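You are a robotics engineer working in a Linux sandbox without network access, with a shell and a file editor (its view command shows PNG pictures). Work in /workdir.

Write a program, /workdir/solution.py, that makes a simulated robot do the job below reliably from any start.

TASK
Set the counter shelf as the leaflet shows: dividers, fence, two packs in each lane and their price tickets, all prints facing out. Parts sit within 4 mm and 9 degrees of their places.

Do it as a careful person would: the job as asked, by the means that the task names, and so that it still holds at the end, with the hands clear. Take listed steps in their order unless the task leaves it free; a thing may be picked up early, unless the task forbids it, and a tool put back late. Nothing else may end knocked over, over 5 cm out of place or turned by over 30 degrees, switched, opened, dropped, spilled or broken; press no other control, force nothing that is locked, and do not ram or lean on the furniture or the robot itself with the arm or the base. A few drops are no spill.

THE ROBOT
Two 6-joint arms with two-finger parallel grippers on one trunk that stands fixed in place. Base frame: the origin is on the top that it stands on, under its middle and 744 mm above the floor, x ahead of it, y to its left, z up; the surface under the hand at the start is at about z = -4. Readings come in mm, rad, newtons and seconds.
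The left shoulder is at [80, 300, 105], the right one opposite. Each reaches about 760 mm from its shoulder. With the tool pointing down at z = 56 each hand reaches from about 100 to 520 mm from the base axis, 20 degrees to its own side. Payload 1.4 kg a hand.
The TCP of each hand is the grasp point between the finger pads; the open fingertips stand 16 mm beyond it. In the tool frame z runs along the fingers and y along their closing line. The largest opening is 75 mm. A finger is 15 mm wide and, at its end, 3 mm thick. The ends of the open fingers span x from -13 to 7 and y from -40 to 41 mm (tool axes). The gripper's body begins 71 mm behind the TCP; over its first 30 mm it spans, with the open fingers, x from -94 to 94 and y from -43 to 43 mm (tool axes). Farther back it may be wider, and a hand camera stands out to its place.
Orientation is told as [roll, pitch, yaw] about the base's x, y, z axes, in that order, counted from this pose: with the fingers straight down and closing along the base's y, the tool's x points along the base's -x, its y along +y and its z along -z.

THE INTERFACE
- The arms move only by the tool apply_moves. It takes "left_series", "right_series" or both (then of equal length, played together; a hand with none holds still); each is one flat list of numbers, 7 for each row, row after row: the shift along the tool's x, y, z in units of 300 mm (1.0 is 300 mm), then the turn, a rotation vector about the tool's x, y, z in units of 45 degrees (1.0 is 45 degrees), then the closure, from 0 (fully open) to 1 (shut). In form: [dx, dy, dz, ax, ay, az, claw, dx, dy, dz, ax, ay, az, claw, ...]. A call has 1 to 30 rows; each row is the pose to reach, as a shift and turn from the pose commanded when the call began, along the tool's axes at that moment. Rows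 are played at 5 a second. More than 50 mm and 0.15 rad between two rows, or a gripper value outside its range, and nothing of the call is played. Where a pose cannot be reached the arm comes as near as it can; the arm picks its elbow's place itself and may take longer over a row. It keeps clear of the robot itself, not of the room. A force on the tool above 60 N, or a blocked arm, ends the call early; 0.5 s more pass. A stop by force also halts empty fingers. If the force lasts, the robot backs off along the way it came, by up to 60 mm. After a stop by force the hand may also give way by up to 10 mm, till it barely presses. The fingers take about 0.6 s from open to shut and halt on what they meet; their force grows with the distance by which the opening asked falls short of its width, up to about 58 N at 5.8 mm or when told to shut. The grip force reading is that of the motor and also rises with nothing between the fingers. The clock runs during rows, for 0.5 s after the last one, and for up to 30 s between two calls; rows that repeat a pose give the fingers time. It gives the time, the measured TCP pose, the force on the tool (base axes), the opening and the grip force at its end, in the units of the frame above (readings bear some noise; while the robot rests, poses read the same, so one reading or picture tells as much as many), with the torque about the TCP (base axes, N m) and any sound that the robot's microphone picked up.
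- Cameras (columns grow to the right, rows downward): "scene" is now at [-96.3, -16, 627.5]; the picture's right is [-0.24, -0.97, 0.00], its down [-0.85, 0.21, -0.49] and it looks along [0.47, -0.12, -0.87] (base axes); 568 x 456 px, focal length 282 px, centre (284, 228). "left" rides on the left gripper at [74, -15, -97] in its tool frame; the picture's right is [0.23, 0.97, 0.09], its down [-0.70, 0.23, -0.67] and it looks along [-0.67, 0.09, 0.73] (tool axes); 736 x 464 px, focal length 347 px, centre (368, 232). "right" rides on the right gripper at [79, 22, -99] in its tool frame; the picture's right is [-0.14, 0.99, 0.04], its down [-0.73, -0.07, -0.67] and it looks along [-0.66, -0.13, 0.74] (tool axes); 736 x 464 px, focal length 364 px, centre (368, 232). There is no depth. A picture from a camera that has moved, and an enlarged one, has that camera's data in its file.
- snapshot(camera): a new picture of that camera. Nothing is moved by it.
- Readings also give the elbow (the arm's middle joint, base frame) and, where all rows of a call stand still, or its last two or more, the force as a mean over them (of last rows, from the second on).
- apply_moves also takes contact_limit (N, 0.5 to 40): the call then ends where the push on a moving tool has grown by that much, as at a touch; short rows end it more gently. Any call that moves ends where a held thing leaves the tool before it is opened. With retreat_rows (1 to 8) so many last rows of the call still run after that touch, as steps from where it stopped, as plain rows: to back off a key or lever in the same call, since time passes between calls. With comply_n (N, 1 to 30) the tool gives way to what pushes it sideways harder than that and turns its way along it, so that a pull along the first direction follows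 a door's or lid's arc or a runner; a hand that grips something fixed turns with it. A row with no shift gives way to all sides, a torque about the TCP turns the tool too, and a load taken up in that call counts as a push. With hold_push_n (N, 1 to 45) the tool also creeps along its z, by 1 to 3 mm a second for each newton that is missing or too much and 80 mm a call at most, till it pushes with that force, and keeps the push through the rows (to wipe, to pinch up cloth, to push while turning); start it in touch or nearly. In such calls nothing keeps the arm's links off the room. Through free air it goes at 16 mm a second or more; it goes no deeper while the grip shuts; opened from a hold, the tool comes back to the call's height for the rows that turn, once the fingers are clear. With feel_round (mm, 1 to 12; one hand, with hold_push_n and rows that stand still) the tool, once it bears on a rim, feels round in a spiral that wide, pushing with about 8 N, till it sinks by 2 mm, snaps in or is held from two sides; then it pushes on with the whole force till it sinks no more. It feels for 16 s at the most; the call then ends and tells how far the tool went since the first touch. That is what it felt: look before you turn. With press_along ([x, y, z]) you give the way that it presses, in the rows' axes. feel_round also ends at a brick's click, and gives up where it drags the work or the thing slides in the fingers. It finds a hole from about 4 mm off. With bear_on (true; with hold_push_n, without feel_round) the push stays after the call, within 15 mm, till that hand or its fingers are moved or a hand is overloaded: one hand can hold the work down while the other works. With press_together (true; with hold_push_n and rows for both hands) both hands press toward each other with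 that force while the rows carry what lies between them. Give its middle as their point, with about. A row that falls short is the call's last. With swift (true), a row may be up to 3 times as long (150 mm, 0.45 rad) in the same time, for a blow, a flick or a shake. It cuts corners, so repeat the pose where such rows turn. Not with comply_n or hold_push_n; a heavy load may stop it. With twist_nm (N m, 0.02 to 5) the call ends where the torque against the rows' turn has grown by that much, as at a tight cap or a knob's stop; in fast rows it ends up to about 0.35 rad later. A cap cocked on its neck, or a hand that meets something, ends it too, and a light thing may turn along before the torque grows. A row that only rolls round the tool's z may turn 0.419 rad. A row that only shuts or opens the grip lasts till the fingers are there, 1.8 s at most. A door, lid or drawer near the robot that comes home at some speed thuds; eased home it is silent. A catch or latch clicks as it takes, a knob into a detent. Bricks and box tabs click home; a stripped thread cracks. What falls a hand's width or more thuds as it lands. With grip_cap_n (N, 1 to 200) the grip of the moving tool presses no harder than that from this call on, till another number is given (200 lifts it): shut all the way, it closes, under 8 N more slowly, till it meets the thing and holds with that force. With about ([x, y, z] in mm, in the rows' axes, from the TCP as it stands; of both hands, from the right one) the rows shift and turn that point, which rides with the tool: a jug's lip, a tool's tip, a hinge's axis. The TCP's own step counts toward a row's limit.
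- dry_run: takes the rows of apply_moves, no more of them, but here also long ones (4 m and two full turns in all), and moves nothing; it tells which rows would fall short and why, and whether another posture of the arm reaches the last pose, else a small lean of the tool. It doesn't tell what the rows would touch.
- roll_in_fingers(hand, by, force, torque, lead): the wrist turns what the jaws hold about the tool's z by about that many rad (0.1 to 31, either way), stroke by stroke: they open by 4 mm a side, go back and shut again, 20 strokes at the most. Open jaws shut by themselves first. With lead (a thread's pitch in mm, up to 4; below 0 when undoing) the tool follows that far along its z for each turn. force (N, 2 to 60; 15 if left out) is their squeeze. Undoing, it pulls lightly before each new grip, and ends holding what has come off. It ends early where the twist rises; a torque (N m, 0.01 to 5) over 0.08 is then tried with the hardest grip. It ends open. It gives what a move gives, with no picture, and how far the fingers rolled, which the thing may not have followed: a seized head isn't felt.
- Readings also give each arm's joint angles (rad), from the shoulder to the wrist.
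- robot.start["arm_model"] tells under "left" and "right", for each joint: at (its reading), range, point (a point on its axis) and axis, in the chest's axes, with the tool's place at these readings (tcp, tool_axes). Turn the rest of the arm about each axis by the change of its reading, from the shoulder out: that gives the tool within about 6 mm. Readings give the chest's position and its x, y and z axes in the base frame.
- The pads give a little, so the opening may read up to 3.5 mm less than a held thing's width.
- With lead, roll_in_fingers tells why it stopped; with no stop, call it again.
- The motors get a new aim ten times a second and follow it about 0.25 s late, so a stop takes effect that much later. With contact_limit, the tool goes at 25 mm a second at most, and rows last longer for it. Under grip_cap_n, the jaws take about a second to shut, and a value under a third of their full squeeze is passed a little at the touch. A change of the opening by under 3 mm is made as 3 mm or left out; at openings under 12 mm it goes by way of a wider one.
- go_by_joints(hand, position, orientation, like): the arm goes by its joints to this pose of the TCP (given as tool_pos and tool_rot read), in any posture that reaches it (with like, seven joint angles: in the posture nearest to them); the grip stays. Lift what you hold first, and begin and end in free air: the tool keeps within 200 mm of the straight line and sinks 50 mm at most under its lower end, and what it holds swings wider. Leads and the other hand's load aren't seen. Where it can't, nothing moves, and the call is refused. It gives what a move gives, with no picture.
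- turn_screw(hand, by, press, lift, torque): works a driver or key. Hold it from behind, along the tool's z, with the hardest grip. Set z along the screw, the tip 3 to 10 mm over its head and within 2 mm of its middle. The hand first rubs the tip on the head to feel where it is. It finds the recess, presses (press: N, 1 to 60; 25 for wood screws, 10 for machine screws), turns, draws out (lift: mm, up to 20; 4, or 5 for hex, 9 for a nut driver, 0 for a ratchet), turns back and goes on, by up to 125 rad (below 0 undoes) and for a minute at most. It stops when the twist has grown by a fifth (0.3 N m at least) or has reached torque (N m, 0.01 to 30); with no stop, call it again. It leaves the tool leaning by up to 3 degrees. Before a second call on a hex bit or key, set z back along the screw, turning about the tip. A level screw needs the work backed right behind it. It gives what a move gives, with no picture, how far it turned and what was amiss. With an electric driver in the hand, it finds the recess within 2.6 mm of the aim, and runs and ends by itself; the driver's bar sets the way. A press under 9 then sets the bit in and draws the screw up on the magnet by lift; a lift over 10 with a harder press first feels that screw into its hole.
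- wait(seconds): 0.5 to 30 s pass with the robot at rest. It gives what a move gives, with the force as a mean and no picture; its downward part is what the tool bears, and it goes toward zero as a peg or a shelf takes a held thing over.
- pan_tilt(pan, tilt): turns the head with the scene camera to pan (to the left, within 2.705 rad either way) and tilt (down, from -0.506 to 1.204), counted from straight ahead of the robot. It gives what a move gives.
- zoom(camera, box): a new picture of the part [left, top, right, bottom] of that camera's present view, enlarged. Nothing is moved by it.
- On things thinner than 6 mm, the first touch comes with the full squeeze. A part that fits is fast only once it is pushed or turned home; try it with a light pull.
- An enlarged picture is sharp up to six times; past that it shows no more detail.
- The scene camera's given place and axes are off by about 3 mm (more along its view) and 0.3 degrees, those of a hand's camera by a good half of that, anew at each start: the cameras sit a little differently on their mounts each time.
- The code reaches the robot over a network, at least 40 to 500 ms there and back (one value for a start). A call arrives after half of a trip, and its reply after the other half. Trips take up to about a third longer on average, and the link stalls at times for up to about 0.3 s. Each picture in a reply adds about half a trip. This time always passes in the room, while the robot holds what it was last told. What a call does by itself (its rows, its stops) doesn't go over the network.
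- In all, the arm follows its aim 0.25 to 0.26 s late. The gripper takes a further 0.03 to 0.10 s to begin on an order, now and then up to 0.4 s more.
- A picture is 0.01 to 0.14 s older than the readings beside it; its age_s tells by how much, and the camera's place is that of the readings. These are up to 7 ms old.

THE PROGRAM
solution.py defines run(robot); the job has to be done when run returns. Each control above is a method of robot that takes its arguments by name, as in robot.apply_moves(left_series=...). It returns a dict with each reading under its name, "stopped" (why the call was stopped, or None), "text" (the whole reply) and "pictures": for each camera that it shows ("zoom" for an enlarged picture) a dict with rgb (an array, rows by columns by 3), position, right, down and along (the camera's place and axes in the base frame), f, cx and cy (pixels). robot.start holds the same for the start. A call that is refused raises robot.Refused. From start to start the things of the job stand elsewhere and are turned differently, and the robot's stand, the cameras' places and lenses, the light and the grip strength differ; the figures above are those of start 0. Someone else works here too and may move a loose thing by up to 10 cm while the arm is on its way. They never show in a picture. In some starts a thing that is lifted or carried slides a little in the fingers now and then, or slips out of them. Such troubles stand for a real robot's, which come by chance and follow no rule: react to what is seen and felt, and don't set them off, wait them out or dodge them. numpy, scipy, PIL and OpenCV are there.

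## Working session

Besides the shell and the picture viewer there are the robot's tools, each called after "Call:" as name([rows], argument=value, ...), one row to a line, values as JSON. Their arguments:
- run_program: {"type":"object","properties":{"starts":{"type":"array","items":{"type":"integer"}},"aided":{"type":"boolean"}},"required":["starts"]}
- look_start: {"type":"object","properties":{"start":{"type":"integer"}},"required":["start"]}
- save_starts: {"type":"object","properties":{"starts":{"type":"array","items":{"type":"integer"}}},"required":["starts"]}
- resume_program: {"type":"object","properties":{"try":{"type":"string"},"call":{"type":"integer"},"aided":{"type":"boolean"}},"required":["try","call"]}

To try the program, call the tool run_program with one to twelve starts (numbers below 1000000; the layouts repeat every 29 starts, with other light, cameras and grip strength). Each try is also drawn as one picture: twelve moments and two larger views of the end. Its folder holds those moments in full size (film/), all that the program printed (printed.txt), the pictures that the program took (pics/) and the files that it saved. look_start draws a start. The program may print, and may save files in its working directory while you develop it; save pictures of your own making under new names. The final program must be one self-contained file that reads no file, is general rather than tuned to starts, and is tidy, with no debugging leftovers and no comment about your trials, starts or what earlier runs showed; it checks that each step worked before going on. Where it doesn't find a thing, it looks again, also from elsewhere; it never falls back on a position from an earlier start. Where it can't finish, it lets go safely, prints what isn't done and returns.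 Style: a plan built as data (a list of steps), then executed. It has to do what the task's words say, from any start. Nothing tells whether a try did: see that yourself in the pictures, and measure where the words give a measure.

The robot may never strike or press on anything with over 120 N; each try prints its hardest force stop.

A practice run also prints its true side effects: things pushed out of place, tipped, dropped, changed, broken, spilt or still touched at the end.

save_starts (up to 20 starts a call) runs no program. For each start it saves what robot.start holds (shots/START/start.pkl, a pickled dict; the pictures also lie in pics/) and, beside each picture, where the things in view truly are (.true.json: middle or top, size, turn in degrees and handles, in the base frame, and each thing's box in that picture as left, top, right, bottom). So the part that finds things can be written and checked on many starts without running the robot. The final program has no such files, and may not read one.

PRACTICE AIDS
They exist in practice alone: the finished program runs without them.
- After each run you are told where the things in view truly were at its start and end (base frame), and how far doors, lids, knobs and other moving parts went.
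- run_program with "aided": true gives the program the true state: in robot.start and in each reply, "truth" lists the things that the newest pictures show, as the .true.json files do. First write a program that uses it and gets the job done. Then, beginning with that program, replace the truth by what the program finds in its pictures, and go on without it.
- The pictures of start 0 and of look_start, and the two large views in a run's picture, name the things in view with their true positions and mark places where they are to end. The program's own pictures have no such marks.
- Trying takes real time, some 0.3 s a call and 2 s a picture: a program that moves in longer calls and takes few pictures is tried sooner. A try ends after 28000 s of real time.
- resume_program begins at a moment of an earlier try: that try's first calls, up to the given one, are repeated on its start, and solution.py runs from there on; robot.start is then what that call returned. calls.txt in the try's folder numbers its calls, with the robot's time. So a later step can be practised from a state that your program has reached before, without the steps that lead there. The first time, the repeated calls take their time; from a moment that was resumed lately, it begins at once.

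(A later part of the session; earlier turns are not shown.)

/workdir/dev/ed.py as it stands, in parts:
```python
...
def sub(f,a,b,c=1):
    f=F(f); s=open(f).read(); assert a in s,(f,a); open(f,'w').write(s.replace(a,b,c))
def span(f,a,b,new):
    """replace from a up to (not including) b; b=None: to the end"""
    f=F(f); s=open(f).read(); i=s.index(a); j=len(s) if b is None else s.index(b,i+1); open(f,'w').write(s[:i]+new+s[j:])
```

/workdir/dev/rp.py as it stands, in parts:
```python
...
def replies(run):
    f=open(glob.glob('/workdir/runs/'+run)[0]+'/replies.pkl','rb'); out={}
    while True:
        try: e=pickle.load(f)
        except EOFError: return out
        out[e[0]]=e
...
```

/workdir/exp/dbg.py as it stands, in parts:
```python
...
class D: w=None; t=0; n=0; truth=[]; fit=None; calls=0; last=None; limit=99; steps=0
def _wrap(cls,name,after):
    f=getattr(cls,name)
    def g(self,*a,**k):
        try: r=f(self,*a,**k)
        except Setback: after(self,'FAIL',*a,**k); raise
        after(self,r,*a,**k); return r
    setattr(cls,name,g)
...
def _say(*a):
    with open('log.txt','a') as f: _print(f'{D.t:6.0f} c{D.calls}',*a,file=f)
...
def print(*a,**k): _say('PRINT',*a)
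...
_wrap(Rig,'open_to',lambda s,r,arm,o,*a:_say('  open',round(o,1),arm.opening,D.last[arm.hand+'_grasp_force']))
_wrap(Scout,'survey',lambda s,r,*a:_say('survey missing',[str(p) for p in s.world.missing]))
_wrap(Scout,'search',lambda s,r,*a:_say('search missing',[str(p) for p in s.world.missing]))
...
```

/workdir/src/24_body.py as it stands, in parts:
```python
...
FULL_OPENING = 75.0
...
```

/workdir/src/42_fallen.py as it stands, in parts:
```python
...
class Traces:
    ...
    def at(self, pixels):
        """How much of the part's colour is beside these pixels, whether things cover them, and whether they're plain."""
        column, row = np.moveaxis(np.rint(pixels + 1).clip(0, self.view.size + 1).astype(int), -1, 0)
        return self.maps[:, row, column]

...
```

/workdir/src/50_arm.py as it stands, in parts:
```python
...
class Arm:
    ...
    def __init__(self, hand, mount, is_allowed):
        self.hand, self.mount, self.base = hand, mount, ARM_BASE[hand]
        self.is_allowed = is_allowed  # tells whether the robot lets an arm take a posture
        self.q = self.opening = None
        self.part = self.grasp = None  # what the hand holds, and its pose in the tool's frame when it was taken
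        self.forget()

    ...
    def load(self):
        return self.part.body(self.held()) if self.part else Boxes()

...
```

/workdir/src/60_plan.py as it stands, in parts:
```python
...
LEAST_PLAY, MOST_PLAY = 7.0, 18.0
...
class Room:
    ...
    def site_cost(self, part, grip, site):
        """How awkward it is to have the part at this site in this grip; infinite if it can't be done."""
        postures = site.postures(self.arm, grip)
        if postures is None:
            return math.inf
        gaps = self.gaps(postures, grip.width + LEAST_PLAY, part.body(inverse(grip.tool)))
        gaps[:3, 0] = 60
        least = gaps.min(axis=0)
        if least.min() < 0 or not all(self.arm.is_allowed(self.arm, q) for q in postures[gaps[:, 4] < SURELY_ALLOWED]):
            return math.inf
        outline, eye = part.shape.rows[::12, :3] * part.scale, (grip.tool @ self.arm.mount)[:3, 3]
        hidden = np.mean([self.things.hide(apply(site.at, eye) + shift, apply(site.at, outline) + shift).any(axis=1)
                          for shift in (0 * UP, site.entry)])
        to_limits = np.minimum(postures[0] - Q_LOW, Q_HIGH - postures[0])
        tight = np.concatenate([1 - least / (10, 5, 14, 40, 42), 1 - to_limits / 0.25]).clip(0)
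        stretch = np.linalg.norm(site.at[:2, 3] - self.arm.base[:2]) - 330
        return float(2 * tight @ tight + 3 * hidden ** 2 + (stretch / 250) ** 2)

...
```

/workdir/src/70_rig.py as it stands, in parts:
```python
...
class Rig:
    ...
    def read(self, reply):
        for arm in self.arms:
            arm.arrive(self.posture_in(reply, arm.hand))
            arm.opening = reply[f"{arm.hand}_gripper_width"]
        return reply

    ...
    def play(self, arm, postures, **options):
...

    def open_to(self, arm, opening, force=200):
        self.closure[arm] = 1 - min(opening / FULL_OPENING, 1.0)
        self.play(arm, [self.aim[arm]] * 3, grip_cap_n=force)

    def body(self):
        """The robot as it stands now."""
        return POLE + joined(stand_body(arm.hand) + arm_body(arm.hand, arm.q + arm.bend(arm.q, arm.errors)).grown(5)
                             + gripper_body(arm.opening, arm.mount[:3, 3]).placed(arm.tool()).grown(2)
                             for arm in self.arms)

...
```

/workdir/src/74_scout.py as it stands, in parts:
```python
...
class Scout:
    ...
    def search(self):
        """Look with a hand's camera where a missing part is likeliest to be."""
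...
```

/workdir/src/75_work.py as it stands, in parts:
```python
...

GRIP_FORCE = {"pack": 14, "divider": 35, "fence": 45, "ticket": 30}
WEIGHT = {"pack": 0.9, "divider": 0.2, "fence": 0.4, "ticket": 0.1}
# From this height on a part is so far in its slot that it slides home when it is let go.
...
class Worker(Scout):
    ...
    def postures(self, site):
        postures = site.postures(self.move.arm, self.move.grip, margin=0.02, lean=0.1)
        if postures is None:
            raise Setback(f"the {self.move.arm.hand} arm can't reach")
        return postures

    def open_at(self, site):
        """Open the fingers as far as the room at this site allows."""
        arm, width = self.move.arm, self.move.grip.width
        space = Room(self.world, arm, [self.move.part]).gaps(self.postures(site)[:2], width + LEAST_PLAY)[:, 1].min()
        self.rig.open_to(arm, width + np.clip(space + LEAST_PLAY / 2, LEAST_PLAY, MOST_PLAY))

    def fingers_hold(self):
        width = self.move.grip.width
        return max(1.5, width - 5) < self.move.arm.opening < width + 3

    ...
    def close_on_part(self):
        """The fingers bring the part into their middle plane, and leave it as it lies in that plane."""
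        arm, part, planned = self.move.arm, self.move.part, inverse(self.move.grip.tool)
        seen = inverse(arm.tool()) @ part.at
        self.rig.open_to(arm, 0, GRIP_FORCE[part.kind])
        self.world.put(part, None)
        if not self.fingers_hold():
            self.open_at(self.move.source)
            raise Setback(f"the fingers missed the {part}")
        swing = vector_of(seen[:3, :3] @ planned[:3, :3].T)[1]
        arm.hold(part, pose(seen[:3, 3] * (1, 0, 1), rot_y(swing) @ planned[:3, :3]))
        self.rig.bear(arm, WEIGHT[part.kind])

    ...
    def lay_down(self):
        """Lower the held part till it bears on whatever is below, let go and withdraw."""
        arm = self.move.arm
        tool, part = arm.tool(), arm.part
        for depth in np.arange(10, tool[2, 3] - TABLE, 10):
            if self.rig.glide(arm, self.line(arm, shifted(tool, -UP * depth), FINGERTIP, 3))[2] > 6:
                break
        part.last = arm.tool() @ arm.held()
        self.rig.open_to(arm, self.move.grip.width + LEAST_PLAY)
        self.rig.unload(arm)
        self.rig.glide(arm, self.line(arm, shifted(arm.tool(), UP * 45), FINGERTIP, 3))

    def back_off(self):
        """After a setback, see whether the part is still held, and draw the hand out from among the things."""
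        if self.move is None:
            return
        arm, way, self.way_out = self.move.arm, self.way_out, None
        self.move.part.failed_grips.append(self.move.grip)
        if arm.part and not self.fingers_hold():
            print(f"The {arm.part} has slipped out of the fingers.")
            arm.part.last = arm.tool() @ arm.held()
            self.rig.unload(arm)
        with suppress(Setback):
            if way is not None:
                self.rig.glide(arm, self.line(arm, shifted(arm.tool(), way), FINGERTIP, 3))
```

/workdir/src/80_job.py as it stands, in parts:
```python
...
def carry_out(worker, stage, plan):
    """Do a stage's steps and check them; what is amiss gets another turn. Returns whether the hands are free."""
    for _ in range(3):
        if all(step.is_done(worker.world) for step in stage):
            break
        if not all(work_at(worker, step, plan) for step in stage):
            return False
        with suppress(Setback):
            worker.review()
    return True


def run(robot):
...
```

```bash
cd /workdir && cat dev/ed.py && PYTHONPATH=dev python - <<'E'
from ed import *
sub('70','''    def open_to(self, arm, opening, force=200):
        self.closure[arm] = 1 - min(opening / FULL_OPENING, 1.0)
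        self.play(arm, [self.aim[arm]] * 3, grip_cap_n=force)
''','''    def open_to(self, arm, opening, force):
        """Move the fingers with this force at the most, till they are there or rest on something."""
        self.closure[arm] = 1 - min(opening / FULL_OPENING, 1.0)
        for _ in range(4):
            before = arm.opening
            self.play(arm, [self.aim[arm]] * 3, grip_cap_n=force)
            if abs(arm.opening - opening) < 1.5 or abs(arm.opening - before) < 0.5:
                break
''')
sub('75','''GRIP_FORCE = {"pack": 14, "divider": 35, "fence": 45, "ticket": 30}
''','''# The red and the orange packs are light cartons, which a firm grip would dent.
GRIP_FORCE = {"pack": 6, "yellow pack": 9, "blue pack": 11, "divider": 35, "fence": 45, "ticket": 30}
''')
sub('75','''        self.rig.open_to(arm, width + np.clip(space + LEAST_PLAY / 2, LEAST_PLAY, MOST_PLAY))
''','''        self.open_to(width + np.clip(space + LEAST_PLAY / 2, LEAST_PLAY, MOST_PLAY))
''')
sub('75','''    def open_at(self, site):''','''    def open_to(self, opening):
        part = self.move.part
        self.rig.open_to(self.move.arm, opening, GRIP_FORCE.get(str(part), GRIP_FORCE[part.kind]))

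    def open_at(self, site):''')
sub('75','self.rig.open_to(arm, 0, GRIP_FORCE[part.kind])','self.open_to(0)')
sub('75','self.rig.open_to(arm, self.move.grip.width + LEAST_PLAY)','self.open_to(self.move.grip.width + LEAST_PLAY)')
sub('75','max(1.5, width - 5) <','max(1.5, 0.85 * width - 2) <')
sub('75','''        if arm.part and not self.fingers_hold():
            print''','''        with suppress(Setback):
            if arm.part:
                self.open_to(0)
        if arm.part and not self.fingers_hold():
            print''')
sub('60','''        stretch = np.linalg.norm(site.at[:2, 3] - self.arm.base[:2]) - 330
        return float(2 * tight @ tight + 3 * hidden ** 2 + (stretch / 250) ** 2)''','''        stretch = (np.linalg.norm(site.at[:2, 3] - self.arm.base[:2]) - 330) / 250
        straight = max(0.0, 0.9 - postures[0, 2]) / 0.3
        return float(2 * tight @ tight + 3 * hidden ** 2 + stretch ** 2 + (1 + 2 * site.slotted) * straight ** 2)''')
E
cat exp/e31.py; cat dev/mke.sh; python - <<'E'
import glob,re,collections
import numpy as np
Z=collections.defaultdict(list)
for run in glob.glob('/workdir/runs/03[27]_*'):
    col=None; st=0
    for l in open(run+'/log.txt'):
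        w=l.split()
        if len(w)>4 and w[2]=='MOVE': col=w[3] if w[4]=='pack' else None
        if '  open 0 ' in l: st=1; tr=None
        elif '  open ' in l and st:
            st=0
            if col and tr: Z[col].append(tr)
        m=re.search(r'trim \[(.*?)\]',l)
        if m and st: tr=float(m[1].split()[2])
for c in Z: print(c,len(Z[c]),np.percentile(Z[c],[25,50,75]))
E
```

```text
import glob
def F(f): return glob.glob(f'/workdir/src/{f}*')[0] if f[0].isdigit() else '/workdir/'+f
def sub(f,a,b,c=1):
    f=F(f); s=open(f).read(); assert a in s,(f,a); open(f,'w').write(s.replace(a,b,c))
def span(f,a,b,new):
    """replace from a up to (not including) b; b=None: to the end"""
    f=F(f); s=open(f).read(); i=s.index(a); j=len(s) if b is None else s.index(b,i+1); open(f,'w').write(s[:i]+new+s[j:])

# deliberate drops inside the real flow
_bp=build_plan
def build_plan(lanes): return [s for s in _bp(lanes) if s.stage in D.stages][:D.count]
_leave=Worker.leave; D.dropped=[]; D.rnd=None
def leave(w,m):
    if D.rnd is None: D.rnd=np.random.default_rng(int(w.rig.pictures['scene']['rgb'].sum())%99991)
    if str(m.part) in D.dropped or m.source is None: return _leave(w,m)
    D.dropped.append(str(m.part)); arm=m.arm; rig=w.rig; w.move=m
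    route=Room(w.world,arm).route(arm.q,w.postures(m.target)[3],arm.opening,arm.load())
    Q=[q for a,b in zip(route,route[1:]) for q in steps_between(arm.hand,a,b)]
    n=D.rnd.integers(1,len(Q)+1) if D.rnd.random()<.5 else min(len(Q),D.rnd.integers(3,9))
    rig.follow(arm,Q[:n]); _say('DROP',m.part,(arm.tool()@arm.held())[:3,3])
    rig.closure[arm]=0.; rig.follow(arm,(Q[n:]+Q[-1:]*3)[:3]); rig.robot.wait(seconds=1); rig.open_to(arm,0)
    raise Setback('dropped on purpose')
Worker.leave=leave
_cn=choose_next_move
def choose_next_move(world,arms,parts,seat):
    if D.calls>650: raise _Stop
    F=[p for p in parts if p.top<99]
    return (F and _cn(world,arms,F,seat)) or _cn(world,arms,parts,seat)
#!/bin/bash
cd /workdir; cat src/*.py exp/dbg.py exp/$1.py > solution.py; echo "$2" >> solution.py; python -c "import solution"
red 66 [1.  1.1 1.2]
blue 69 [1.3 1.4 1.8]
orange 73 [1.1 1.2 1.4]
yellow 67 [1.1 1.3 1.5]
```

```bash
cd /workdir && cat > exp/e32.py <<'E'

_bp=build_plan
def build_plan(lanes): p=_bp(lanes); return [p[i] for i in D.only]
E
sed -i 's/rig.open_to(arm,0)/rig.open_to(arm,0,9)/' exp/e31.py; dev/mke.sh e32 "D.only=[0,4,5,6,7]"
```

```text
(no output)
```

Call:
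run_program(starts=[32,49,52,51], aided=true)

```text
start 32: the program ran to its end; ended at 518 s after 637 calls; force stops 0; side effects: lane glue broken; picture: runs/038_start32/film.png
truly, at the start (base frame, mm): counter shelf middle [290.0, -272.0, 58.0], turned -99.0 degrees; shelf divider middle [223.0, -5.0, 22.0], turned -93.0 degrees; shelf divider middle [221.0, -46.0, 22.0], turned -93.0 degrees; shelf divider middle [216.0, -76.0, 22.0], turned -96.0 degrees; front fence middle [174.0, -299.0, 15.0], turned -93.0 degrees; tape pack middle [439.0, -139.0, 32.0], turned 68.0 degrees; tape pack middle [203.0, 47.0, 32.0], turned -157.0 degrees; red price ticket middle [175.0, -609.0, 15.0], turned -101.0 degrees; crayon box middle [412.0, -364.0, 40.0], turned -149.0 degrees; crayon box middle [85.0, -577.0, 40.0], turned 87.0 degrees; yellow price ticket middle [196.0, -608.0, 15.0], turned -103.0 degrees; chalk box middle [355.0, -541.0, 36.0], turned -159.0 degrees; chalk box middle [368.0, -46.0, 36.0], turned 149.0 degrees; blue price ticket middle [218.0, -520.0, 15.0], turned -93.0 degrees; glue stick pack middle [245.0, -676.0, 38.0], turned 44.0 degrees; glue stick pack middle [35.0, -489.0, 38.0], turned 102.0 degrees
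truly, at the end (base frame, mm): counter shelf middle [290.0, -272.0, 58.0], turned -99.0 degrees; shelf divider middle [223.0, -5.0, 22.0], turned -93.0 degrees; shelf divider middle [324.0, -206.0, 32.0], turned -99.0 degrees; shelf divider middle [216.0, -76.0, 22.0], turned -96.0 degrees; front fence middle [174.0, -299.0, 15.0], turned -93.0 degrees; tape pack middle [439.0, -139.0, 32.0], turned 68.0 degrees; tape pack middle [350.0, -175.0, 49.0], turned -100.0 degrees; red price ticket middle [175.0, -609.0, 15.0], turned -101.0 degrees; crayon box middle [339.0, -244.0, 57.0], turned -99.0 degrees; crayon box middle [85.0, -577.0, 40.0], turned 87.0 degrees; yellow price ticket middle [196.0, -608.0, 15.0], turned -103.0 degrees; chalk box middle [328.0, -315.0, 53.0], turned -99.0 degrees; chalk box middle [368.0, -46.0, 36.0], turned 149.0 degrees; blue price ticket middle [218.0, -520.0, 15.0], turned -93.0 degrees; glue stick pack middle [245.0, -676.0, 38.0], turned 44.0 degrees; glue stick pack middle [318.0, -381.0, 55.0], turned -99.0 degrees
cpu 71 calls 633
judge 5 []

start 49: the program ran to its end; ended at 528 s after 631 calls; force stops 0; side effects: lane glue broken; picture: runs/038_start49/film.png
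truly, at the start (base frame, mm): counter shelf middle [347.0, 1.0, 61.0], turned -71.0 degrees; shelf divider middle [245.0, 255.0, 26.0], turned -93.0 degrees; shelf divider middle [243.0, 215.0, 26.0], turned -83.0 degrees; shelf divider middle [236.0, 174.0, 26.0], turned -88.0 degrees; front fence middle [228.0, -53.0, 20.0], turned -85.0 degrees; tape pack middle [478.0, 271.0, 36.0], turned -53.0 degrees; tape pack middle [85.0, 128.0, 36.0], turned 14.0 degrees; red price ticket middle [308.0, -347.0, 20.0], turned -85.0 degrees; crayon box middle [458.0, -340.0, 44.0], turned 58.0 degrees; crayon box middle [333.0, 274.0, 44.0], turned 137.0 degrees; yellow price ticket middle [301.0, -268.0, 20.0], turned 95.0 degrees; chalk box middle [140.0, -19.0, 40.0], turned 13.0 degrees; chalk box middle [374.0, -266.0, 40.0], turned 174.0 degrees; blue price ticket middle [279.0, -347.0, 20.0], turned 97.0 degrees; glue stick pack middle [320.0, -446.0, 42.0], turned -59.0 degrees; glue stick pack middle [492.0, -15.0, 42.0], turned -68.0 degrees
truly, at the end (base frame, mm): counter shelf middle [347.0, 1.0, 61.0], turned -71.0 degrees; shelf divider middle [243.0, 215.0, 26.0], turned -83.0 degrees; shelf divider middle [346.0, 72.0, 36.0], turned -71.0 degrees; front fence middle [228.0, -53.0, 20.0], turned -85.0 degrees; tape pack middle [478.0, 271.0, 36.0], turned -53.0 degrees; tape pack middle [354.0, 112.0, 52.0], turned -71.0 degrees; red price ticket middle [308.0, -347.0, 20.0], turned -85.0 degrees; crayon box middle [458.0, -340.0, 44.0], turned 58.0 degrees; crayon box middle [377.0, 47.0, 60.0], turned -71.0 degrees; yellow price ticket middle [301.0, -268.0, 20.0], turned 95.0 degrees; chalk box middle [398.0, -17.0, 56.0], turned -71.0 degrees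; chalk box middle [374.0, -266.0, 40.0], turned 174.0 degrees; blue price ticket middle [279.0, -347.0, 20.0], turned 97.0 degrees; glue stick pack middle [420.0, -78.0, 58.0], turned -71.0 degrees; glue stick pack middle [492.0, -15.0, 42.0], turned -68.0 degrees; orange price ticket middle [262.0, -272.0, 20.0], turned -83.0 degrees
cpu 62 calls 627
judge 5 []

start 52: the program ran to its end; ended at 1247 s after 851 calls; force stops 0; side effects: lane tape broken; lane glue broken; picture: runs/038_start52/film.png
truly, at the start (base frame, mm): counter shelf middle [314.0, -103.0, 56.0], turned -83.0 degrees; shelf divider middle [273.0, 237.0, 21.0], turned -108.0 degrees; shelf divider middle [236.0, 203.0, 21.0], turned -95.0 degrees; shelf divider middle [255.0, 163.0, 21.0], turned -88.0 degrees; front fence middle [198.0, -56.0, 15.0], turned -96.0 degrees; tape pack middle [233.0, -474.0, 31.0], turned 171.0 degrees; tape pack middle [552.0, 246.0, 31.0], turned -144.0 degrees; red price ticket middle [219.0, -368.0, 15.0], turned -96.0 degrees; crayon box middle [119.0, -24.0, 39.0], turned -112.0 degrees; crayon box middle [0.0, -161.0, 39.0], turned -141.0 degrees; yellow price ticket middle [211.0, -291.0, 15.0], turned -98.0 degrees; chalk box middle [442.0, -171.0, 35.0], turned -153.0 degrees; chalk box middle [357.0, -364.0, 35.0], turned 85.0 degrees; blue price ticket middle [179.0, -283.0, 15.0], turned -96.0 degrees; glue stick pack middle [365.0, 170.0, 37.0], turned -42.0 degrees; glue stick pack middle [441.0, 149.0, 37.0], turned 53.0 degrees
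truly, at the end (base frame, mm): counter shelf middle [314.0, -103.0, 56.0], turned -83.0 degrees; shelf divider middle [328.0, -32.0, 31.0], turned -83.0 degrees; front fence middle [198.0, -56.0, 15.0], turned -96.0 degrees; tape pack middle [234.0, -475.0, 31.0], turned 171.0 degrees; tape pack middle [347.0, 5.0, 47.0], turned -83.0 degrees; red price ticket middle [219.0, -368.0, 15.0], turned -96.0 degrees; crayon box middle [353.0, -63.0, 55.0], turned -84.0 degrees; yellow price ticket middle [211.0, -291.0, 15.0], turned -98.0 degrees; chalk box middle [442.0, -171.0, 35.0], turned -153.0 degrees; chalk box middle [360.0, -131.0, 51.0], turned -86.0 degrees; blue price ticket middle [179.0, -283.0, 15.0], turned -96.0 degrees; glue stick pack middle [398.0, 59.0, 11.0], turned -11.0 degrees; glue stick pack middle [370.0, -199.0, 53.0], turned -83.0 degrees; orange price ticket middle [192.0, -354.0, 15.0], turned -81.0 degrees
cpu 219 calls 847
judge 5 []

start 51: the program ran to its end; ended at 702 s after 606 calls; force stops 0; side effects: lane tape broken; lane glue broken; picture: runs/038_start51/film.png
truly, at the start (base frame, mm): counter shelf middle [293.0, 113.0, 56.0], turned -95.0 degrees; shelf divider middle [265.0, 386.0, 22.0], turned -99.0 degrees; shelf divider middle [257.0, 351.0, 22.0], turned -96.0 degrees; shelf divider middle [244.0, 312.0, 22.0], turned -90.0 degrees; front fence middle [192.0, 78.0, 17.0], turned -94.0 degrees; tape pack middle [496.0, 366.0, 32.0], turned 70.0 degrees; tape pack middle [233.0, 490.0, 32.0], turned 162.0 degrees; red price ticket middle [229.0, -136.0, 17.0], turned 86.0 degrees; crayon box middle [407.0, 275.0, 39.0], turned -147.0 degrees; crayon box middle [508.0, -256.0, 39.0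], turned 96.0 degrees; yellow price ticket middle [197.0, -208.0, 17.0], turned 92.0 degrees; chalk box middle [386.0, -275.0, 36.0], turned -25.0 degrees; chalk box middle [70.0, -144.0, 36.0], turned 159.0 degrees; blue price ticket middle [175.0, -141.0, 17.0], turned 86.0 degrees; glue stick pack middle [408.0, 155.0, 38.0], turned -23.0 degrees; glue stick pack middle [414.0, 60.0, 38.0], turned 112.0 degrees
truly, at the end (base frame, mm): counter shelf middle [293.0, 113.0, 56.0], turned -95.0 degrees; shelf divider middle [319.0, 176.0, 32.0], turned -95.0 degrees; shelf divider middle [244.0, 312.0, 22.0], turned -90.0 degrees; front fence middle [192.0, 78.0, 17.0], turned -94.0 degrees; tape pack middle [496.0, 366.0, 32.0], turned 70.0 degrees; tape pack middle [343.0, 206.0, 47.0], turned -95.0 degrees; crayon box middle [337.0, 142.0, 55.0], turned -94.0 degrees; crayon box middle [508.0, -256.0, 39.0], turned 96.0 degrees; chalk box middle [332.0, 78.0, 51.0], turned -94.0 degrees; glue stick pack middle [408.0, 155.0, 38.0], turned -23.0 degrees; glue stick pack middle [326.0, 12.0, 53.0], turned -95.0 degrees
cpu 74 calls 602
judge 5 []
```

```bash
cd /workdir; python dev/grips.py '038_*'; cat > dev/gr2.py <<'E'
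import pickle,sys,glob
for run in sorted(glob.glob('/workdir/runs/'+sys.argv[1])):
    f=open(run+'/replies.pkl','rb'); print(run); t=0; out=[]; was=False
    while True:
        try: c,n,k,r,p=pickle.load(f)
        except EOFError: break
        if n=='apply_moves':
            h='left' if 'left_series' in k else 'right'; cap=k.get('grip_cap_n'); crack='heard: crack' in r['text']
            if cap or crack or was: out.append(f"c{c} cap{cap} {k[h+'_series'][-1]:.2f} dt{r['time']-t:.1f} w{r[h+'_gripper_width']} F{r[h+'_grasp_force']}"+' CRACK'*crack)
            was=bool(cap) and k[h+'_series'][-1]==1
        t=r.get('time',t)
    print('\n'.join(out[int(sys.argv[2]):int(sys.argv[3])]))
E
python dev/gr2.py '038_start[345][291]' 0 32
```

```text
038_start32 [54.0, 40.0] rWl 1.4/8>1.4/8 bWr 0.0/10>0.0/10 oWr 7.1/6>7.1/5 yWr 0.6/7>0.6/7
038_start49 [52.0, 38.0] rWr 1.7/8>1.7/8 bWr 0.5/13>0.5/12 oWr 7.1/6>7.1/6 yWl 0.9/8>0.9/8
038_start51 [50.0, 36.0] rnl 0.1/4>0.1/4 rWl 5.1/6>5.1/6 bWl 0.6/14>0.6/13 onl 3.0/6>3.0/6 oWl 4.9/7>4.9/7 oWl 4.9/7>4.9/7 yWl 1.2/12>1.2/12
038_start52 [52.0, 38.0] rnr -3.0/6>-3.0/6 rWl 2.2/7>2.2/7 bnr 0.0/12>0.0/12 bWr -0.1/12>-0.1/12 oWr 2.2/7>13.6/4! oWl 1.1/7>1.1/7 oWr 1.5/10>1.5/10 yWr 1.1/12>1.1/12
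/workdir/runs/038_start32
c373 cap35 0.81 dt3.2 w14.2 F0.1
c379 cap35 1.00 dt1.8 w3.4 F31.1
c380 cap35 1.00 dt1.2 w3.4 F31.5
c381 capNone 1.00 dt3.5 w3.4 F31.1
c398 cap35 0.73 dt2.1 w20.3 F0.0
c458 cap6 0.05 dt1.5 w72.0 F0.0
c464 cap6 1.00 dt2.8 w52.6 F8.1
c465 cap6 1.00 dt1.2 w52.6 F7.5
c466 capNone 1.00 dt3.6 w52.6 F7.6
c489 cap6 0.19 dt2.0 w60.6 F0.1
c501 cap11 0.05 dt1.9 w71.1 F0.0
c507 cap11 1.00 dt2.6 w54.0 F10.2
c508 cap11 1.00 dt1.2 w54.0 F9.8
c509 capNone 1.00 dt3.5 w54.0 F9.9
c531 cap11 0.19 dt2.1 w60.0 F0.1
c547 cap6 0.05 dt1.7 w71.1 F0.0
c553 cap6 1.00 dt3.3 w47.9 F0.0 CRACK
c554 cap6 1.00 dt1.7 w46.9 F5.0
c555 cap6 1.00 dt1.1 w46.9 F5.6
c556 capNone 1.00 dt3.6 w46.9 F5.3
c579 cap6 0.19 dt3.2 w61.0 F0.1
c592 cap9 0.20 dt1.5 w61.0 F0.1
c598 cap9 1.00 dt1.8 w53.4 F6.6
c599 cap9 1.00 dt1.2 w53.4 F7.4
c600 capNone 1.00 dt3.5 w53.4 F7.2
c623 cap9 0.16 dt3.2 w62.3 F0.0
/workdir/runs/038_start49
c280 cap35 0.78 dt3.0 w16.4 F0.0
c286 cap35 1.00 dt1.9 w3.1 F33.2
c287 cap35 1.00 dt1.2 w3.1 F33.2
c288 capNone 1.00 dt3.5 w3.1 F33.2
c305 cap35 0.86 dt2.3 w10.1 F0.1
c340 cap6 0.07 dt1.8 w69.0 F0.0
c346 cap6 1.00 dt2.8 w50.3 F8.2
c347 cap6 1.00 dt1.2 w50.3 F8.2
c348 capNone 1.00 dt3.6 w50.3 F8.0
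c374 cap6 0.22 dt1.4 w59.3 F0.0
c502 cap11 0.07 dt2.0 w70.2 F0.1
c508 cap11 1.00 dt2.7 w51.5 F12.1
c509 cap11 1.00 dt1.2 w51.5 F12.8
c510 capNone 1.00 dt3.5 w51.5 F12.7
c531 cap11 0.17 dt1.4 w62.8 F0.0
c548 cap6 0.07 dt1.9 w69.4 F0.0
c554 cap6 1.00 dt3.3 w45.6 F1.1 CRACK
c555 cap6 1.00 dt1.2 w44.9 F6.7
c556 cap6 1.00 dt1.2 w44.9 F6.3
c557 capNone 1.00 dt3.6 w44.9 F6.1
c577 cap6 0.22 dt3.2 w58.9 F0.1
c587 cap9 0.07 dt1.9 w69.8 F0.0
c593 cap9 1.00 dt2.6 w51.1 F7.2
c594 cap9 1.00 dt1.2 w51.1 F7.7
c595 capNone 1.00 dt3.6 w51.1 F7.4
c617 cap9 0.18 dt2.3 w62.0 F0.0
/workdir/runs/038_start51
c270 cap35 0.72 dt3.4 w20.6 F0.0
c276 cap35 1.00 dt2.4 w3.0 F34.0
c277 cap35 1.00 dt1.2 w3.0 F34.2
c278 capNone 1.00 dt3.7 w3.0 F33.9
c295 cap35 0.78 dt2.4 w16.9 F0.0
c326 cap6 0.28 dt2.0 w54.0 F0.0
c332 cap6 1.00 dt2.6 w35.9 F4.0
c333 cap6 1.00 dt1.2 w35.9 F4.0
c334 capNone 1.00 dt3.7 w35.9 F4.1
c350 cap6 0.28 dt1.4 w53.9 F0.0
c359 cap6 0.10 dt1.9 w67.8 F0.1
c365 cap6 1.00 dt3.6 w44.5 F4.3 CRACK
c366 cap6 1.00 dt1.2 w44.9 F6.3
c367 capNone 1.00 dt3.6 w44.9 F5.2
c387 cap6 0.21 dt3.4 w58.9 F0.0
c410 cap11 0.10 dt1.9 w68.0 F0.1
c416 cap11 1.00 dt2.7 w49.4 F12.9
c417 cap11 1.00 dt1.2 w49.4 F13.5
c418 capNone 1.00 dt3.6 w49.4 F13.4
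c438 cap11 0.20 dt3.5 w60.4 F0.0
c449 cap6 0.35 dt2.3 w47.4 F0.1
c455 cap6 1.00 dt2.8 w32.9 F16.8
c456 cap6 1.00 dt1.2 w33.0 F5.9
c457 capNone 1.00 dt3.6 w33.0 F6.1
c473 cap6 0.28 dt1.4 w54.0 F0.0
c485 cap6 0.10 dt2.0 w67.0 F0.0
c491 cap6 1.00 dt3.4 w44.9 F21.5 CRACK
c492 cap6 1.00 dt1.2 w45.1 F6.9
c493 capNone 1.00 dt3.7 w45.1 F7.2
c501 cap6 1.00 dt2.7 w45.1 F7.1
c503 capNone 1.00 dt1.3 w45.1 F6.9
c552 cap6 0.22 dt1.4 w59.2 F0.1
/workdir/runs/038_start52
c187 cap35 0.80 dt4.2 w14.8 F0.0
c193 cap35 1.00 dt3.1 w3.0 F34.8
c194 cap35 1.00 dt1.3 w3.0 F34.7
c195 capNone 1.00 dt3.8 w3.0 F35.0
c215 cap35 0.75 dt3.1 w18.2 F0.1
c255 cap6 0.08 dt2.5 w69.2 F0.1
c261 cap6 1.00 dt3.7 w44.5 F15.7 CRACK
c262 cap6 1.00 dt1.9 w41.0 F6.1
c263 cap6 1.00 dt1.4 w41.0 F5.6
c264 cap6 0.08 dt1.6 w69.2 F0.0
c308 cap6 0.08 dt2.3 w69.2 F0.2
c388 cap6 0.08 dt2.8 w69.2 F0.1
c394 cap6 1.00 dt3.0 w49.8 F7.4
c395 cap6 1.00 dt1.4 w49.8 F7.3
c396 capNone 1.00 dt3.8 w49.8 F7.3
c418 cap6 0.22 dt3.1 w57.8 F0.0
c436 cap11 0.26 dt2.9 w55.9 F0.0
c442 cap11 1.00 dt3.6 w38.0 F11.7
c443 cap11 1.00 dt1.3 w38.0 F11.5
c444 capNone 1.00 dt3.8 w38.0 F12.3
c460 cap11 0.26 dt1.6 w55.1 F0.1
c500 cap11 0.08 dt3.4 w69.2 F0.1
c506 cap11 1.00 dt3.1 w52.1 F12.0
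c507 cap11 1.00 dt1.4 w52.1 F12.1
c508 capNone 1.00 dt3.7 w52.1 F12.2
c528 cap11 0.17 dt4.5 w61.9 F0.1
c537 cap6 0.08 dt2.9 w69.2 F0.0
c543 cap6 1.00 dt2.9 w49.8 F7.6
c544 cap6 1.00 dt1.3 w49.8 F7.1
c545 capNone 1.00 dt4.5 w39.5 F0.5 CRACK
c549 cap6 1.00 dt1.3 w0.0 F44.3
c553 capNone 0.22 dt1.2 w57.8 F0.0
```

```bash
cd /workdir && python - <<'E'
import glob,re,collections
import numpy as np
Z=collections.defaultdict(list); E=[]
for run in sorted(glob.glob('/workdir/runs/03[127]_*')):
    col=None; pre=None; W=[]; G=[]
    for l in open(run+'/log.txt'):
        w=l.split()
        if len(w)>4 and w[2]=='MOVE': col=w[3] if w[4]=='pack' else None
        if len(w)>4 and w[2]=='open' and col:
            if float(w[3])>0: W.append(float(w[3])); E.append(float(w[4])-float(w[3]))
            else: G.append((col,float(w[4]),float(w[5])))
    est=max(W)-18
    for c,o,F in G:
        if o>43: Z[c].append((o-est,F,o-F/10-est))
        else: Z[c+'n'].append((o-est*38/52,F,o-F/10-est*38/52))
for c in sorted(Z): print(c,len(Z[c]),'o-est',np.percentile(np.array(Z[c])[:,0],[5,25,50,75,95]).round(1),'F',np.percentile(np.array(Z[c])[:,1],[25,50,75]),'asked-est',np.percentile(np.array(Z[c])[:,2],[25,50,75]).round(1))
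print('cmd err',np.percentile(E,[1,10,50,90,99]))
E
grep -n "PACK\b\|PACK_\|def pack" src/22_things.py | head
```

```text
blue 65 o-est [-0.7 -0.2  0.1  0.3  0.9] F [13.8 15.2 16.3] asked-est [-1.7 -1.4 -1.1]
bluen 16 o-est [-0.4 -0.1  0.1  0.5  0.8] F [13.925 15.4   16.525] asked-est [-1.6 -1.4 -1.1]
orange 78 o-est [-6.2 -1.4 -1.  -0.3  0.1] F [10.025 11.2   12.675] asked-est [-2.5 -1.9 -1.6]
orangen 12 o-est [-1.  -0.7 -0.5 -0.3 -0.1] F [10.525 12.8   13.475] asked-est [-1.8 -1.8 -1.5]
red 65 o-est [-3.3 -1.2 -0.8 -0.3 -0.1] F [10.2 11.6 13.1] asked-est [-2.5 -2.  -1.5]
redn 16 o-est [-1.7 -1.  -0.7 -0.3  0. ] F [11.325 12.5   13.05 ] asked-est [-2.  -1.9 -1.5]
yellow 67 o-est [-1.2 -0.7 -0.3 -0.   0.3] F [11.85 13.2  14.3 ] asked-est [-1.9 -1.6 -1.4]
yellown 10 o-est [-0.9 -0.5 -0.3 -0.   0. ] F [12.775 13.35  14.225] asked-est [-1.8 -1.7 -1.5]
cmd err [-1.1   -0.5    0.     0.4    0.932]
10:PACK_HEIGHT = {"red": 78, "orange": 90, "yellow": 94, "blue": 86}
115:            self.shape = box_shape(PLATE_SIZE.get(kind) or (52, 38, PACK_HEIGHT[colour]), 8.5 * (kind == "divider"))
```

```bash
cd /workdir && PYTHONPATH=dev python - <<'E'
from ed import *
span('70','    def open_to(','    def body(','''    def open_to(self, arm, opening, force=200):
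        self.closure[arm] = 1 - min(opening / FULL_OPENING, 1.0)
        self.play(arm, [self.aim[arm]] * 3, grip_cap_n=force)

    def squeeze(self, arm, width, force):
        """Close on a carton of about this width.

        Fingers that seek a force by themselves overshoot and dent it. So the opening is set, each time by way of a
        wider one, till the force is about right.
        """
        opening = width - 1
        for _ in range(8):
            self.open_to(arm, opening + 4.5)
            self.open_to(arm, opening)
            if 0.65 * force < arm.grip_force < 1.5 * force:
                break
            opening -= np.clip((force - arm.grip_force) / 8, -1, 1)

''')
sub('70','''            arm.opening = reply[f"{arm.hand}_gripper_width"]
''','''            arm.opening, arm.grip_force = reply[f"{arm.hand}_gripper_width"], reply[f"{arm.hand}_grasp_force"]
''')
sub('50','self.q = self.opening = None','self.q = self.opening = self.grip_force = None')
span('75','# The red and the orange','WEIGHT =','GRIP_FORCE = {"pack": 9.5, "divider": 35, "fence": 45, "ticket": 30}\n')
span('75','    def open_to(','    def open_at(','')
sub('75','self.open_to(width + np','self.rig.open_to(arm, width + np')
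sub('75','''        self.open_to(0)
        self.world''','''        if part.kind == "pack":
            self.rig.squeeze(arm, self.move.grip.width, GRIP_FORCE[part.kind])
        else:
            self.rig.open_to(arm, 0, GRIP_FORCE[part.kind])
        self.world''')
sub('75','self.open_to(self.move.grip.width + LEAST_PLAY)','self.rig.open_to(arm, self.move.grip.width + LEAST_PLAY)')
sub('75','''        width = self.move.grip.width
        return max(1.5, 0.85 * width - 2) < self.move.arm.opening < width + 3''','''        arm, width = self.move.arm, self.move.grip.width
        return arm.grip_force > 1.5 and max(1.5, width - 6) < arm.opening < width + 3''')
sub('75','''        with suppress(Setback):
            if arm.part:
                self.open_to(0)
''','')
sub('exp/dbg.py',"_wrap(Scout,'survey'","_wrap(Rig,'squeeze',lambda s,r,arm,w,f:_say('  squeeze',D.w.move.part,round(w,1),arm.opening,arm.grip_force))\n_wrap(Scout,'survey'")
sub('exp/e31.py',"rig.open_to(arm,0,9)","rig.open_to(arm,0)")
E
dev/mke.sh e32 "D.only=[4,5,6,7]"
```

```text
(no output)
```

Call:
run_program(starts=[32,49,52,51], aided=true)

```text
start 32: the program ran to its end; ended at 5088 s after 3308 calls; force stops 0; side effects: lane glue broken; lane glue broken; picture: runs/039_start32/film.png
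truly, at the start (base frame, mm): counter shelf middle [290.0, -272.0, 58.0], turned -99.0 degrees; shelf divider middle [223.0, -5.0, 22.0], turned -93.0 degrees; shelf divider middle [221.0, -46.0, 22.0], turned -93.0 degrees; shelf divider middle [216.0, -76.0, 22.0], turned -96.0 degrees; front fence middle [174.0, -299.0, 15.0], turned -93.0 degrees; tape pack middle [439.0, -139.0, 32.0], turned 68.0 degrees; tape pack middle [203.0, 47.0, 32.0], turned -157.0 degrees; red price ticket middle [175.0, -609.0, 15.0], turned -101.0 degrees; crayon box middle [412.0, -364.0, 40.0], turned -149.0 degrees; crayon box middle [85.0, -577.0, 40.0], turned 87.0 degrees; yellow price ticket middle [196.0, -608.0, 15.0], turned -103.0 degrees; chalk box middle [355.0, -541.0, 36.0], turned -159.0 degrees; chalk box middle [368.0, -46.0, 36.0], turned 149.0 degrees; blue price ticket middle [218.0, -520.0, 15.0], turned -93.0 degrees; glue stick pack middle [245.0, -676.0, 38.0], turned 44.0 degrees; glue stick pack middle [35.0, -489.0, 38.0], turned 102.0 degrees
truly, at the end (base frame, mm): counter shelf middle [290.0, -272.0, 58.0], turned -99.0 degrees; shelf divider middle [221.0, -46.0, 22.0], turned -93.0 degrees; shelf divider middle [216.0, -76.0, 22.0], turned -96.0 degrees; front fence middle [174.0, -299.0, 15.0], turned -93.0 degrees; tape pack middle [439.0, -139.0, 32.0], turned 68.0 degrees; tape pack middle [350.0, -176.0, 49.0], turned -99.0 degrees; red price ticket middle [175.0, -609.0, 15.0], turned -101.0 degrees; crayon box middle [412.0, -364.0, 40.0], turned -149.0 degrees; crayon box middle [339.0, -244.0, 57.0], turned -99.0 degrees; yellow price ticket middle [196.0, -608.0, 15.0], turned -103.0 degrees; chalk box middle [354.0, -538.0,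 36.0], turned -160.0 degrees; chalk box middle [329.0, -314.0, 53.0], turned -99.0 degrees; blue price ticket middle [218.0, -520.0, 15.0], turned -93.0 degrees; glue stick pack middle [-6.0, -538.0, 38.0], turned 102.0 degrees; orange price ticket middle [184.0, -510.0, 15.0], turned -100.0 degrees
cpu 1342 calls 3304
judge 3 ['orange pack ([226.8, -254.7, -35.6], 30.0, 90)']

start 49: the program ran to its end; ended at 2540 s after 1365 calls; force stops 0; side effects: lane tape broken; lane tape broken; picture: runs/039_start49/film.png
truly, at the start (base frame, mm): counter shelf middle [347.0, 1.0, 61.0], turned -71.0 degrees; shelf divider middle [245.0, 255.0, 26.0], turned -93.0 degrees; shelf divider middle [243.0, 215.0, 26.0], turned -83.0 degrees; shelf divider middle [236.0, 174.0, 26.0], turned -88.0 degrees; front fence middle [228.0, -53.0, 20.0], turned -85.0 degrees; tape pack middle [478.0, 271.0, 36.0], turned -53.0 degrees; tape pack middle [85.0, 128.0, 36.0], turned 14.0 degrees; red price ticket middle [308.0, -347.0, 20.0], turned -85.0 degrees; crayon box middle [458.0, -340.0, 44.0], turned 58.0 degrees; crayon box middle [333.0, 274.0, 44.0], turned 137.0 degrees; yellow price ticket middle [301.0, -268.0, 20.0], turned 95.0 degrees; chalk box middle [140.0, -19.0, 40.0], turned 13.0 degrees; chalk box middle [374.0, -266.0, 40.0], turned 174.0 degrees; blue price ticket middle [279.0, -347.0, 20.0], turned 97.0 degrees; glue stick pack middle [320.0, -446.0, 42.0], turned -59.0 degrees; glue stick pack middle [492.0, -15.0, 42.0], turned -68.0 degrees
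truly, at the end (base frame, mm): counter shelf middle [347.0, 2.0, 61.0], turned -71.0 degrees; shelf divider middle [243.0, 215.0, 26.0], turned -83.0 degrees; shelf divider middle [236.0, 174.0, 26.0], turned -88.0 degrees; front fence middle [228.0, -53.0, 20.0], turned -85.0 degrees; tape pack middle [355.0, 119.0, 52.0], turned -71.0 degrees; red price ticket middle [308.0, -347.0, 20.0], turned -85.0 degrees; crayon box middle [375.0, 47.0, 60.0], turned -71.0 degrees; yellow price ticket middle [301.0, -268.0, 20.0], turned 95.0 degrees; chalk box middle [399.0, -16.0, 56.0], turned -71.0 degrees; chalk box middle [374.0, -266.0, 40.0], turned 174.0 degrees; blue price ticket middle [279.0, -347.0, 20.0], turned 97.0 degrees; glue stick pack middle [419.0, -79.0, 58.0], turned -71.0 degrees; glue stick pack middle [492.0, -15.0, 42.0], turned -68.0 degrees; orange price ticket middle [262.0, -272.0, 20.0], turned -83.0 degrees
cpu 583 calls 1361
judge 3 ['red pack ([-6.2, 2.2, 1.0], 0.0, 0)']

start 52: the program ran to its end; ended at 6301 s after 3509 calls; force stops 0; side effects: lane crayons broken; lane crayons broken; lane glue broken; lane glue broken; picture: runs/039_start52/film.png
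truly, at the start (base frame, mm): counter shelf middle [314.0, -103.0, 56.0], turned -83.0 degrees; shelf divider middle [273.0, 237.0, 21.0], turned -108.0 degrees; shelf divider middle [236.0, 203.0, 21.0], turned -95.0 degrees; shelf divider middle [255.0, 163.0, 21.0], turned -88.0 degrees; front fence middle [198.0, -56.0, 15.0], turned -96.0 degrees; tape pack middle [233.0, -474.0, 31.0], turned 171.0 degrees; tape pack middle [552.0, 246.0, 31.0], turned -144.0 degrees; red price ticket middle [219.0, -368.0, 15.0], turned -96.0 degrees; crayon box middle [119.0, -24.0, 39.0], turned -112.0 degrees; crayon box middle [0.0, -161.0, 39.0], turned -141.0 degrees; yellow price ticket middle [211.0, -291.0, 15.0], turned -98.0 degrees; chalk box middle [442.0, -171.0, 35.0], turned -153.0 degrees; chalk box middle [357.0, -364.0, 35.0], turned 85.0 degrees; blue price ticket middle [179.0, -283.0, 15.0], turned -96.0 degrees; glue stick pack middle [365.0, 170.0, 37.0], turned -42.0 degrees; glue stick pack middle [441.0, 149.0, 37.0], turned 53.0 degrees
truly, at the end (base frame, mm): counter shelf middle [314.0, -103.0, 56.0], turned -83.0 degrees; front fence middle [198.0, -56.0, 15.0], turned -96.0 degrees; tape pack middle [340.0, 9.0, 47.0], turned -84.0 degrees; red price ticket middle [219.0, -368.0, 15.0], turned -96.0 degrees; crayon box middle [328.0, -52.0, 56.0], turned -83.0 degrees; yellow price ticket middle [211.0, -291.0, 15.0], turned -98.0 degrees; chalk box middle [442.0, -171.0, 35.0], turned -153.0 degrees; chalk box middle [361.0, -131.0, 51.0], turned -83.0 degrees; blue price ticket middle [179.0, -283.0, 15.0], turned -96.0 degrees; glue stick pack middle [267.0, -443.0, 37.0], turned -30.0 degrees; orange price ticket middle [192.0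, -354.0, 15.0], turned -81.0 degrees
cpu 1643 calls 3505
judge 1 ['red pack ([-5.5, -4.3, 0.9], -1.0, 0)', 'orange pack ([229.2, -131.8, -15.1], 53.0, 0)']

start 51: the program ran to its end; ended at 5041 s after 3474 calls; force stops 0; side effects: lane tape broken; lane tape broken; lane glue broken; picture: runs/039_start51/film.png
truly, at the start (base frame, mm): counter shelf middle [293.0, 113.0, 56.0], turned -95.0 degrees; shelf divider middle [265.0, 386.0, 22.0], turned -99.0 degrees; shelf divider middle [257.0, 351.0, 22.0], turned -96.0 degrees; shelf divider middle [244.0, 312.0, 22.0], turned -90.0 degrees; front fence middle [192.0, 78.0, 17.0], turned -94.0 degrees; tape pack middle [496.0, 366.0, 32.0], turned 70.0 degrees; tape pack middle [233.0, 490.0, 32.0], turned 162.0 degrees; red price ticket middle [229.0, -136.0, 17.0], turned 86.0 degrees; crayon box middle [407.0, 275.0, 39.0], turned -147.0 degrees; crayon box middle [508.0, -256.0, 39.0], turned 96.0 degrees; yellow price ticket middle [197.0, -208.0, 17.0], turned 92.0 degrees; chalk box middle [386.0, -275.0, 36.0], turned -25.0 degrees; chalk box middle [70.0, -144.0, 36.0], turned 159.0 degrees; blue price ticket middle [175.0, -141.0, 17.0], turned 86.0 degrees; glue stick pack middle [408.0, 155.0, 38.0], turned -23.0 degrees; glue stick pack middle [414.0, 60.0, 38.0], turned 112.0 degrees
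truly, at the end (base frame, mm): counter shelf middle [293.0, 113.0, 56.0], turned -95.0 degrees; shelf divider middle [257.0, 351.0, 22.0], turned -96.0 degrees; shelf divider middle [244.0, 312.0, 22.0], turned -90.0 degrees; front fence middle [192.0, 78.0, 17.0], turned -94.0 degrees; tape pack middle [496.0, 367.0, 32.0], turned 70.0 degrees; crayon box middle [366.0, 335.0, 13.0], turned -146.0 degrees; crayon box middle [337.0, 141.0, 55.0], turned -94.0 degrees; chalk box middle [332.0, 78.0, 51.0], turned -94.0 degrees; glue stick pack middle [428.0, 234.0, 38.0], turned -59.0 degrees; glue stick pack middle [322.0, 13.0, 53.0], turned -94.0 degrees
cpu 1499 calls 3470
judge 2 ['red pack ([-173.2, 138.5, -14.3], 165.0, 0)', 'orange pack ([-0.4, -4.0, 0.7], 1.0, 0)']
```

```bash
cd /workdir; python dev/gr2.py '039_start32' 0 48;  python dev/gr2.py '039_start49' 0 30
```

```text
/workdir/runs/039_start32
c111 cap200 0.05 dt1.6 w71.1 F0.0
c117 cap200 0.25 dt1.8 w57.0 F0.1
c118 cap200 0.31 dt1.4 w53.0 F4.8
c119 cap200 0.25 dt1.1 w56.0 F0.1
c120 cap200 0.31 dt1.2 w52.4 F8.7
c144 cap200 0.19 dt2.2 w60.4 F0.0
c156 cap200 0.05 dt1.5 w71.1 F0.0
c162 cap200 0.25 dt1.6 w57.0 F0.1
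c163 cap200 0.31 dt1.2 w54.0 F10.7
c185 cap200 0.24 dt1.8 w56.2 F0.1
c191 cap200 0.44 dt1.4 w42.2 F0.0
c192 cap200 0.50 dt1.6 w39.3 F16.1
c193 cap200 0.43 dt1.1 w43.3 F0.0
c194 cap200 0.49 dt1.4 w39.5 F6.0
c195 cap200 0.43 dt1.2 w42.6 F0.0
c196 cap200 0.49 dt1.3 w39.3 F10.8
c216 cap200 0.24 dt1.3 w56.4 F0.1
c262 cap200 0.05 dt1.7 w71.4 F0.1
c268 cap200 0.25 dt1.5 w56.4 F0.1
c269 cap200 0.31 dt1.2 w54.0 F16.6
c270 cap200 0.23 dt1.2 w58.0 F0.1
c271 cap200 0.29 dt1.3 w54.0 F5.4
c272 cap200 0.24 dt1.2 w57.0 F0.1
c273 cap200 0.30 dt1.4 w54.0 F9.5
c302 cap200 0.19 dt1.3 w61.0 F0.1
c318 cap200 0.05 dt1.7 w71.1 F0.1
c324 cap200 0.25 dt1.6 w57.0 F0.1
c325 cap200 0.31 dt1.3 w53.0 F5.4
c326 cap200 0.25 dt1.2 w56.0 F0.0
c327 cap200 0.31 dt1.1 w51.5 F0.9
c337 cap200 0.05 dt1.7 w70.7 F0.1
c344 cap200 0.25 dt1.6 w56.6 F0.0
c345 cap200 0.31 dt1.2 w52.1 F1.2
c346 cap200 0.26 dt1.2 w56.0 F0.1
c347 cap200 0.32 dt1.3 w51.7 F3.5
c348 cap200 0.27 dt1.2 w54.5 F0.1
c349 cap200 0.33 dt1.1 w50.5 F0.1 CRACK
c420 cap200 0.05 dt1.7 w71.4 F0.0
c428 cap200 0.25 dt1.8 w56.4 F0.0
c429 cap200 0.31 dt1.2 w52.4 F0.0
c430 cap200 0.26 dt1.2 w55.5 F0.0
c431 cap200 0.32 dt1.3 w51.5 F0.1
c432 cap200 0.27 dt1.2 w54.5 F0.1
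c433 cap200 0.33 dt1.2 w50.5 F0.1
c434 cap200 0.29 dt1.2 w53.6 F0.1
c435 cap200 0.35 dt1.3 w49.6 F0.0
c436 cap200 0.30 dt1.2 w52.4 F0.1
c437 cap200 0.36 dt1.4 w48.5 F0.0
/workdir/runs/039_start49
c54 cap200 0.07 dt1.8 w69.8 F0.1
c60 cap200 0.26 dt1.6 w55.0 F0.0
c61 cap200 0.32 dt1.2 w50.3 F8.9
c83 cap200 0.22 dt2.3 w59.3 F0.0
c110 cap200 0.15 dt1.9 w64.0 F0.1
c116 cap200 0.26 dt1.6 w55.0 F0.1
c117 cap200 0.32 dt1.6 w51.1 F0.2 CRACK
c118 cap200 0.28 dt1.2 w54.2 F0.1
c119 cap200 0.34 dt1.2 w49.9 F0.1
c120 cap200 0.29 dt1.2 w53.0 F0.1
c121 cap200 0.35 dt1.3 w49.1 F0.0
c122 cap200 0.30 dt1.2 w52.3 F0.1
c123 cap200 0.36 dt1.4 w48.0 F0.0
c124 cap200 0.32 dt1.2 w51.1 F0.1
c125 cap200 0.38 dt1.2 w47.2 F0.0
c126 cap200 0.33 dt1.2 w49.9 F0.1
c127 cap200 0.39 dt1.3 w46.0 F0.1
c128 cap200 0.34 dt1.2 w49.1 F0.1
c129 cap200 0.40 dt1.4 w44.1 F8.8
c130 cap200 0.15 dt1.4 w64.0 F0.0
c146 cap200 0.18 dt2.1 w61.2 F0.0
c152 cap200 0.26 dt1.6 w55.0 F0.1
c153 cap200 0.32 dt1.2 w51.1 F0.1
c154 cap200 0.28 dt1.2 w54.2 F0.1
c155 cap200 0.34 dt1.4 w49.9 F0.0
c156 cap200 0.29 dt1.2 w53.0 F0.0
c157 cap200 0.35 dt1.4 w49.1 F0.1
c158 cap200 0.30 dt1.1 w52.3 F0.0
c159 cap200 0.36 dt1.2 w48.0 F0.1
c160 cap200 0.32 dt1.2 w51.1 F0.0
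```

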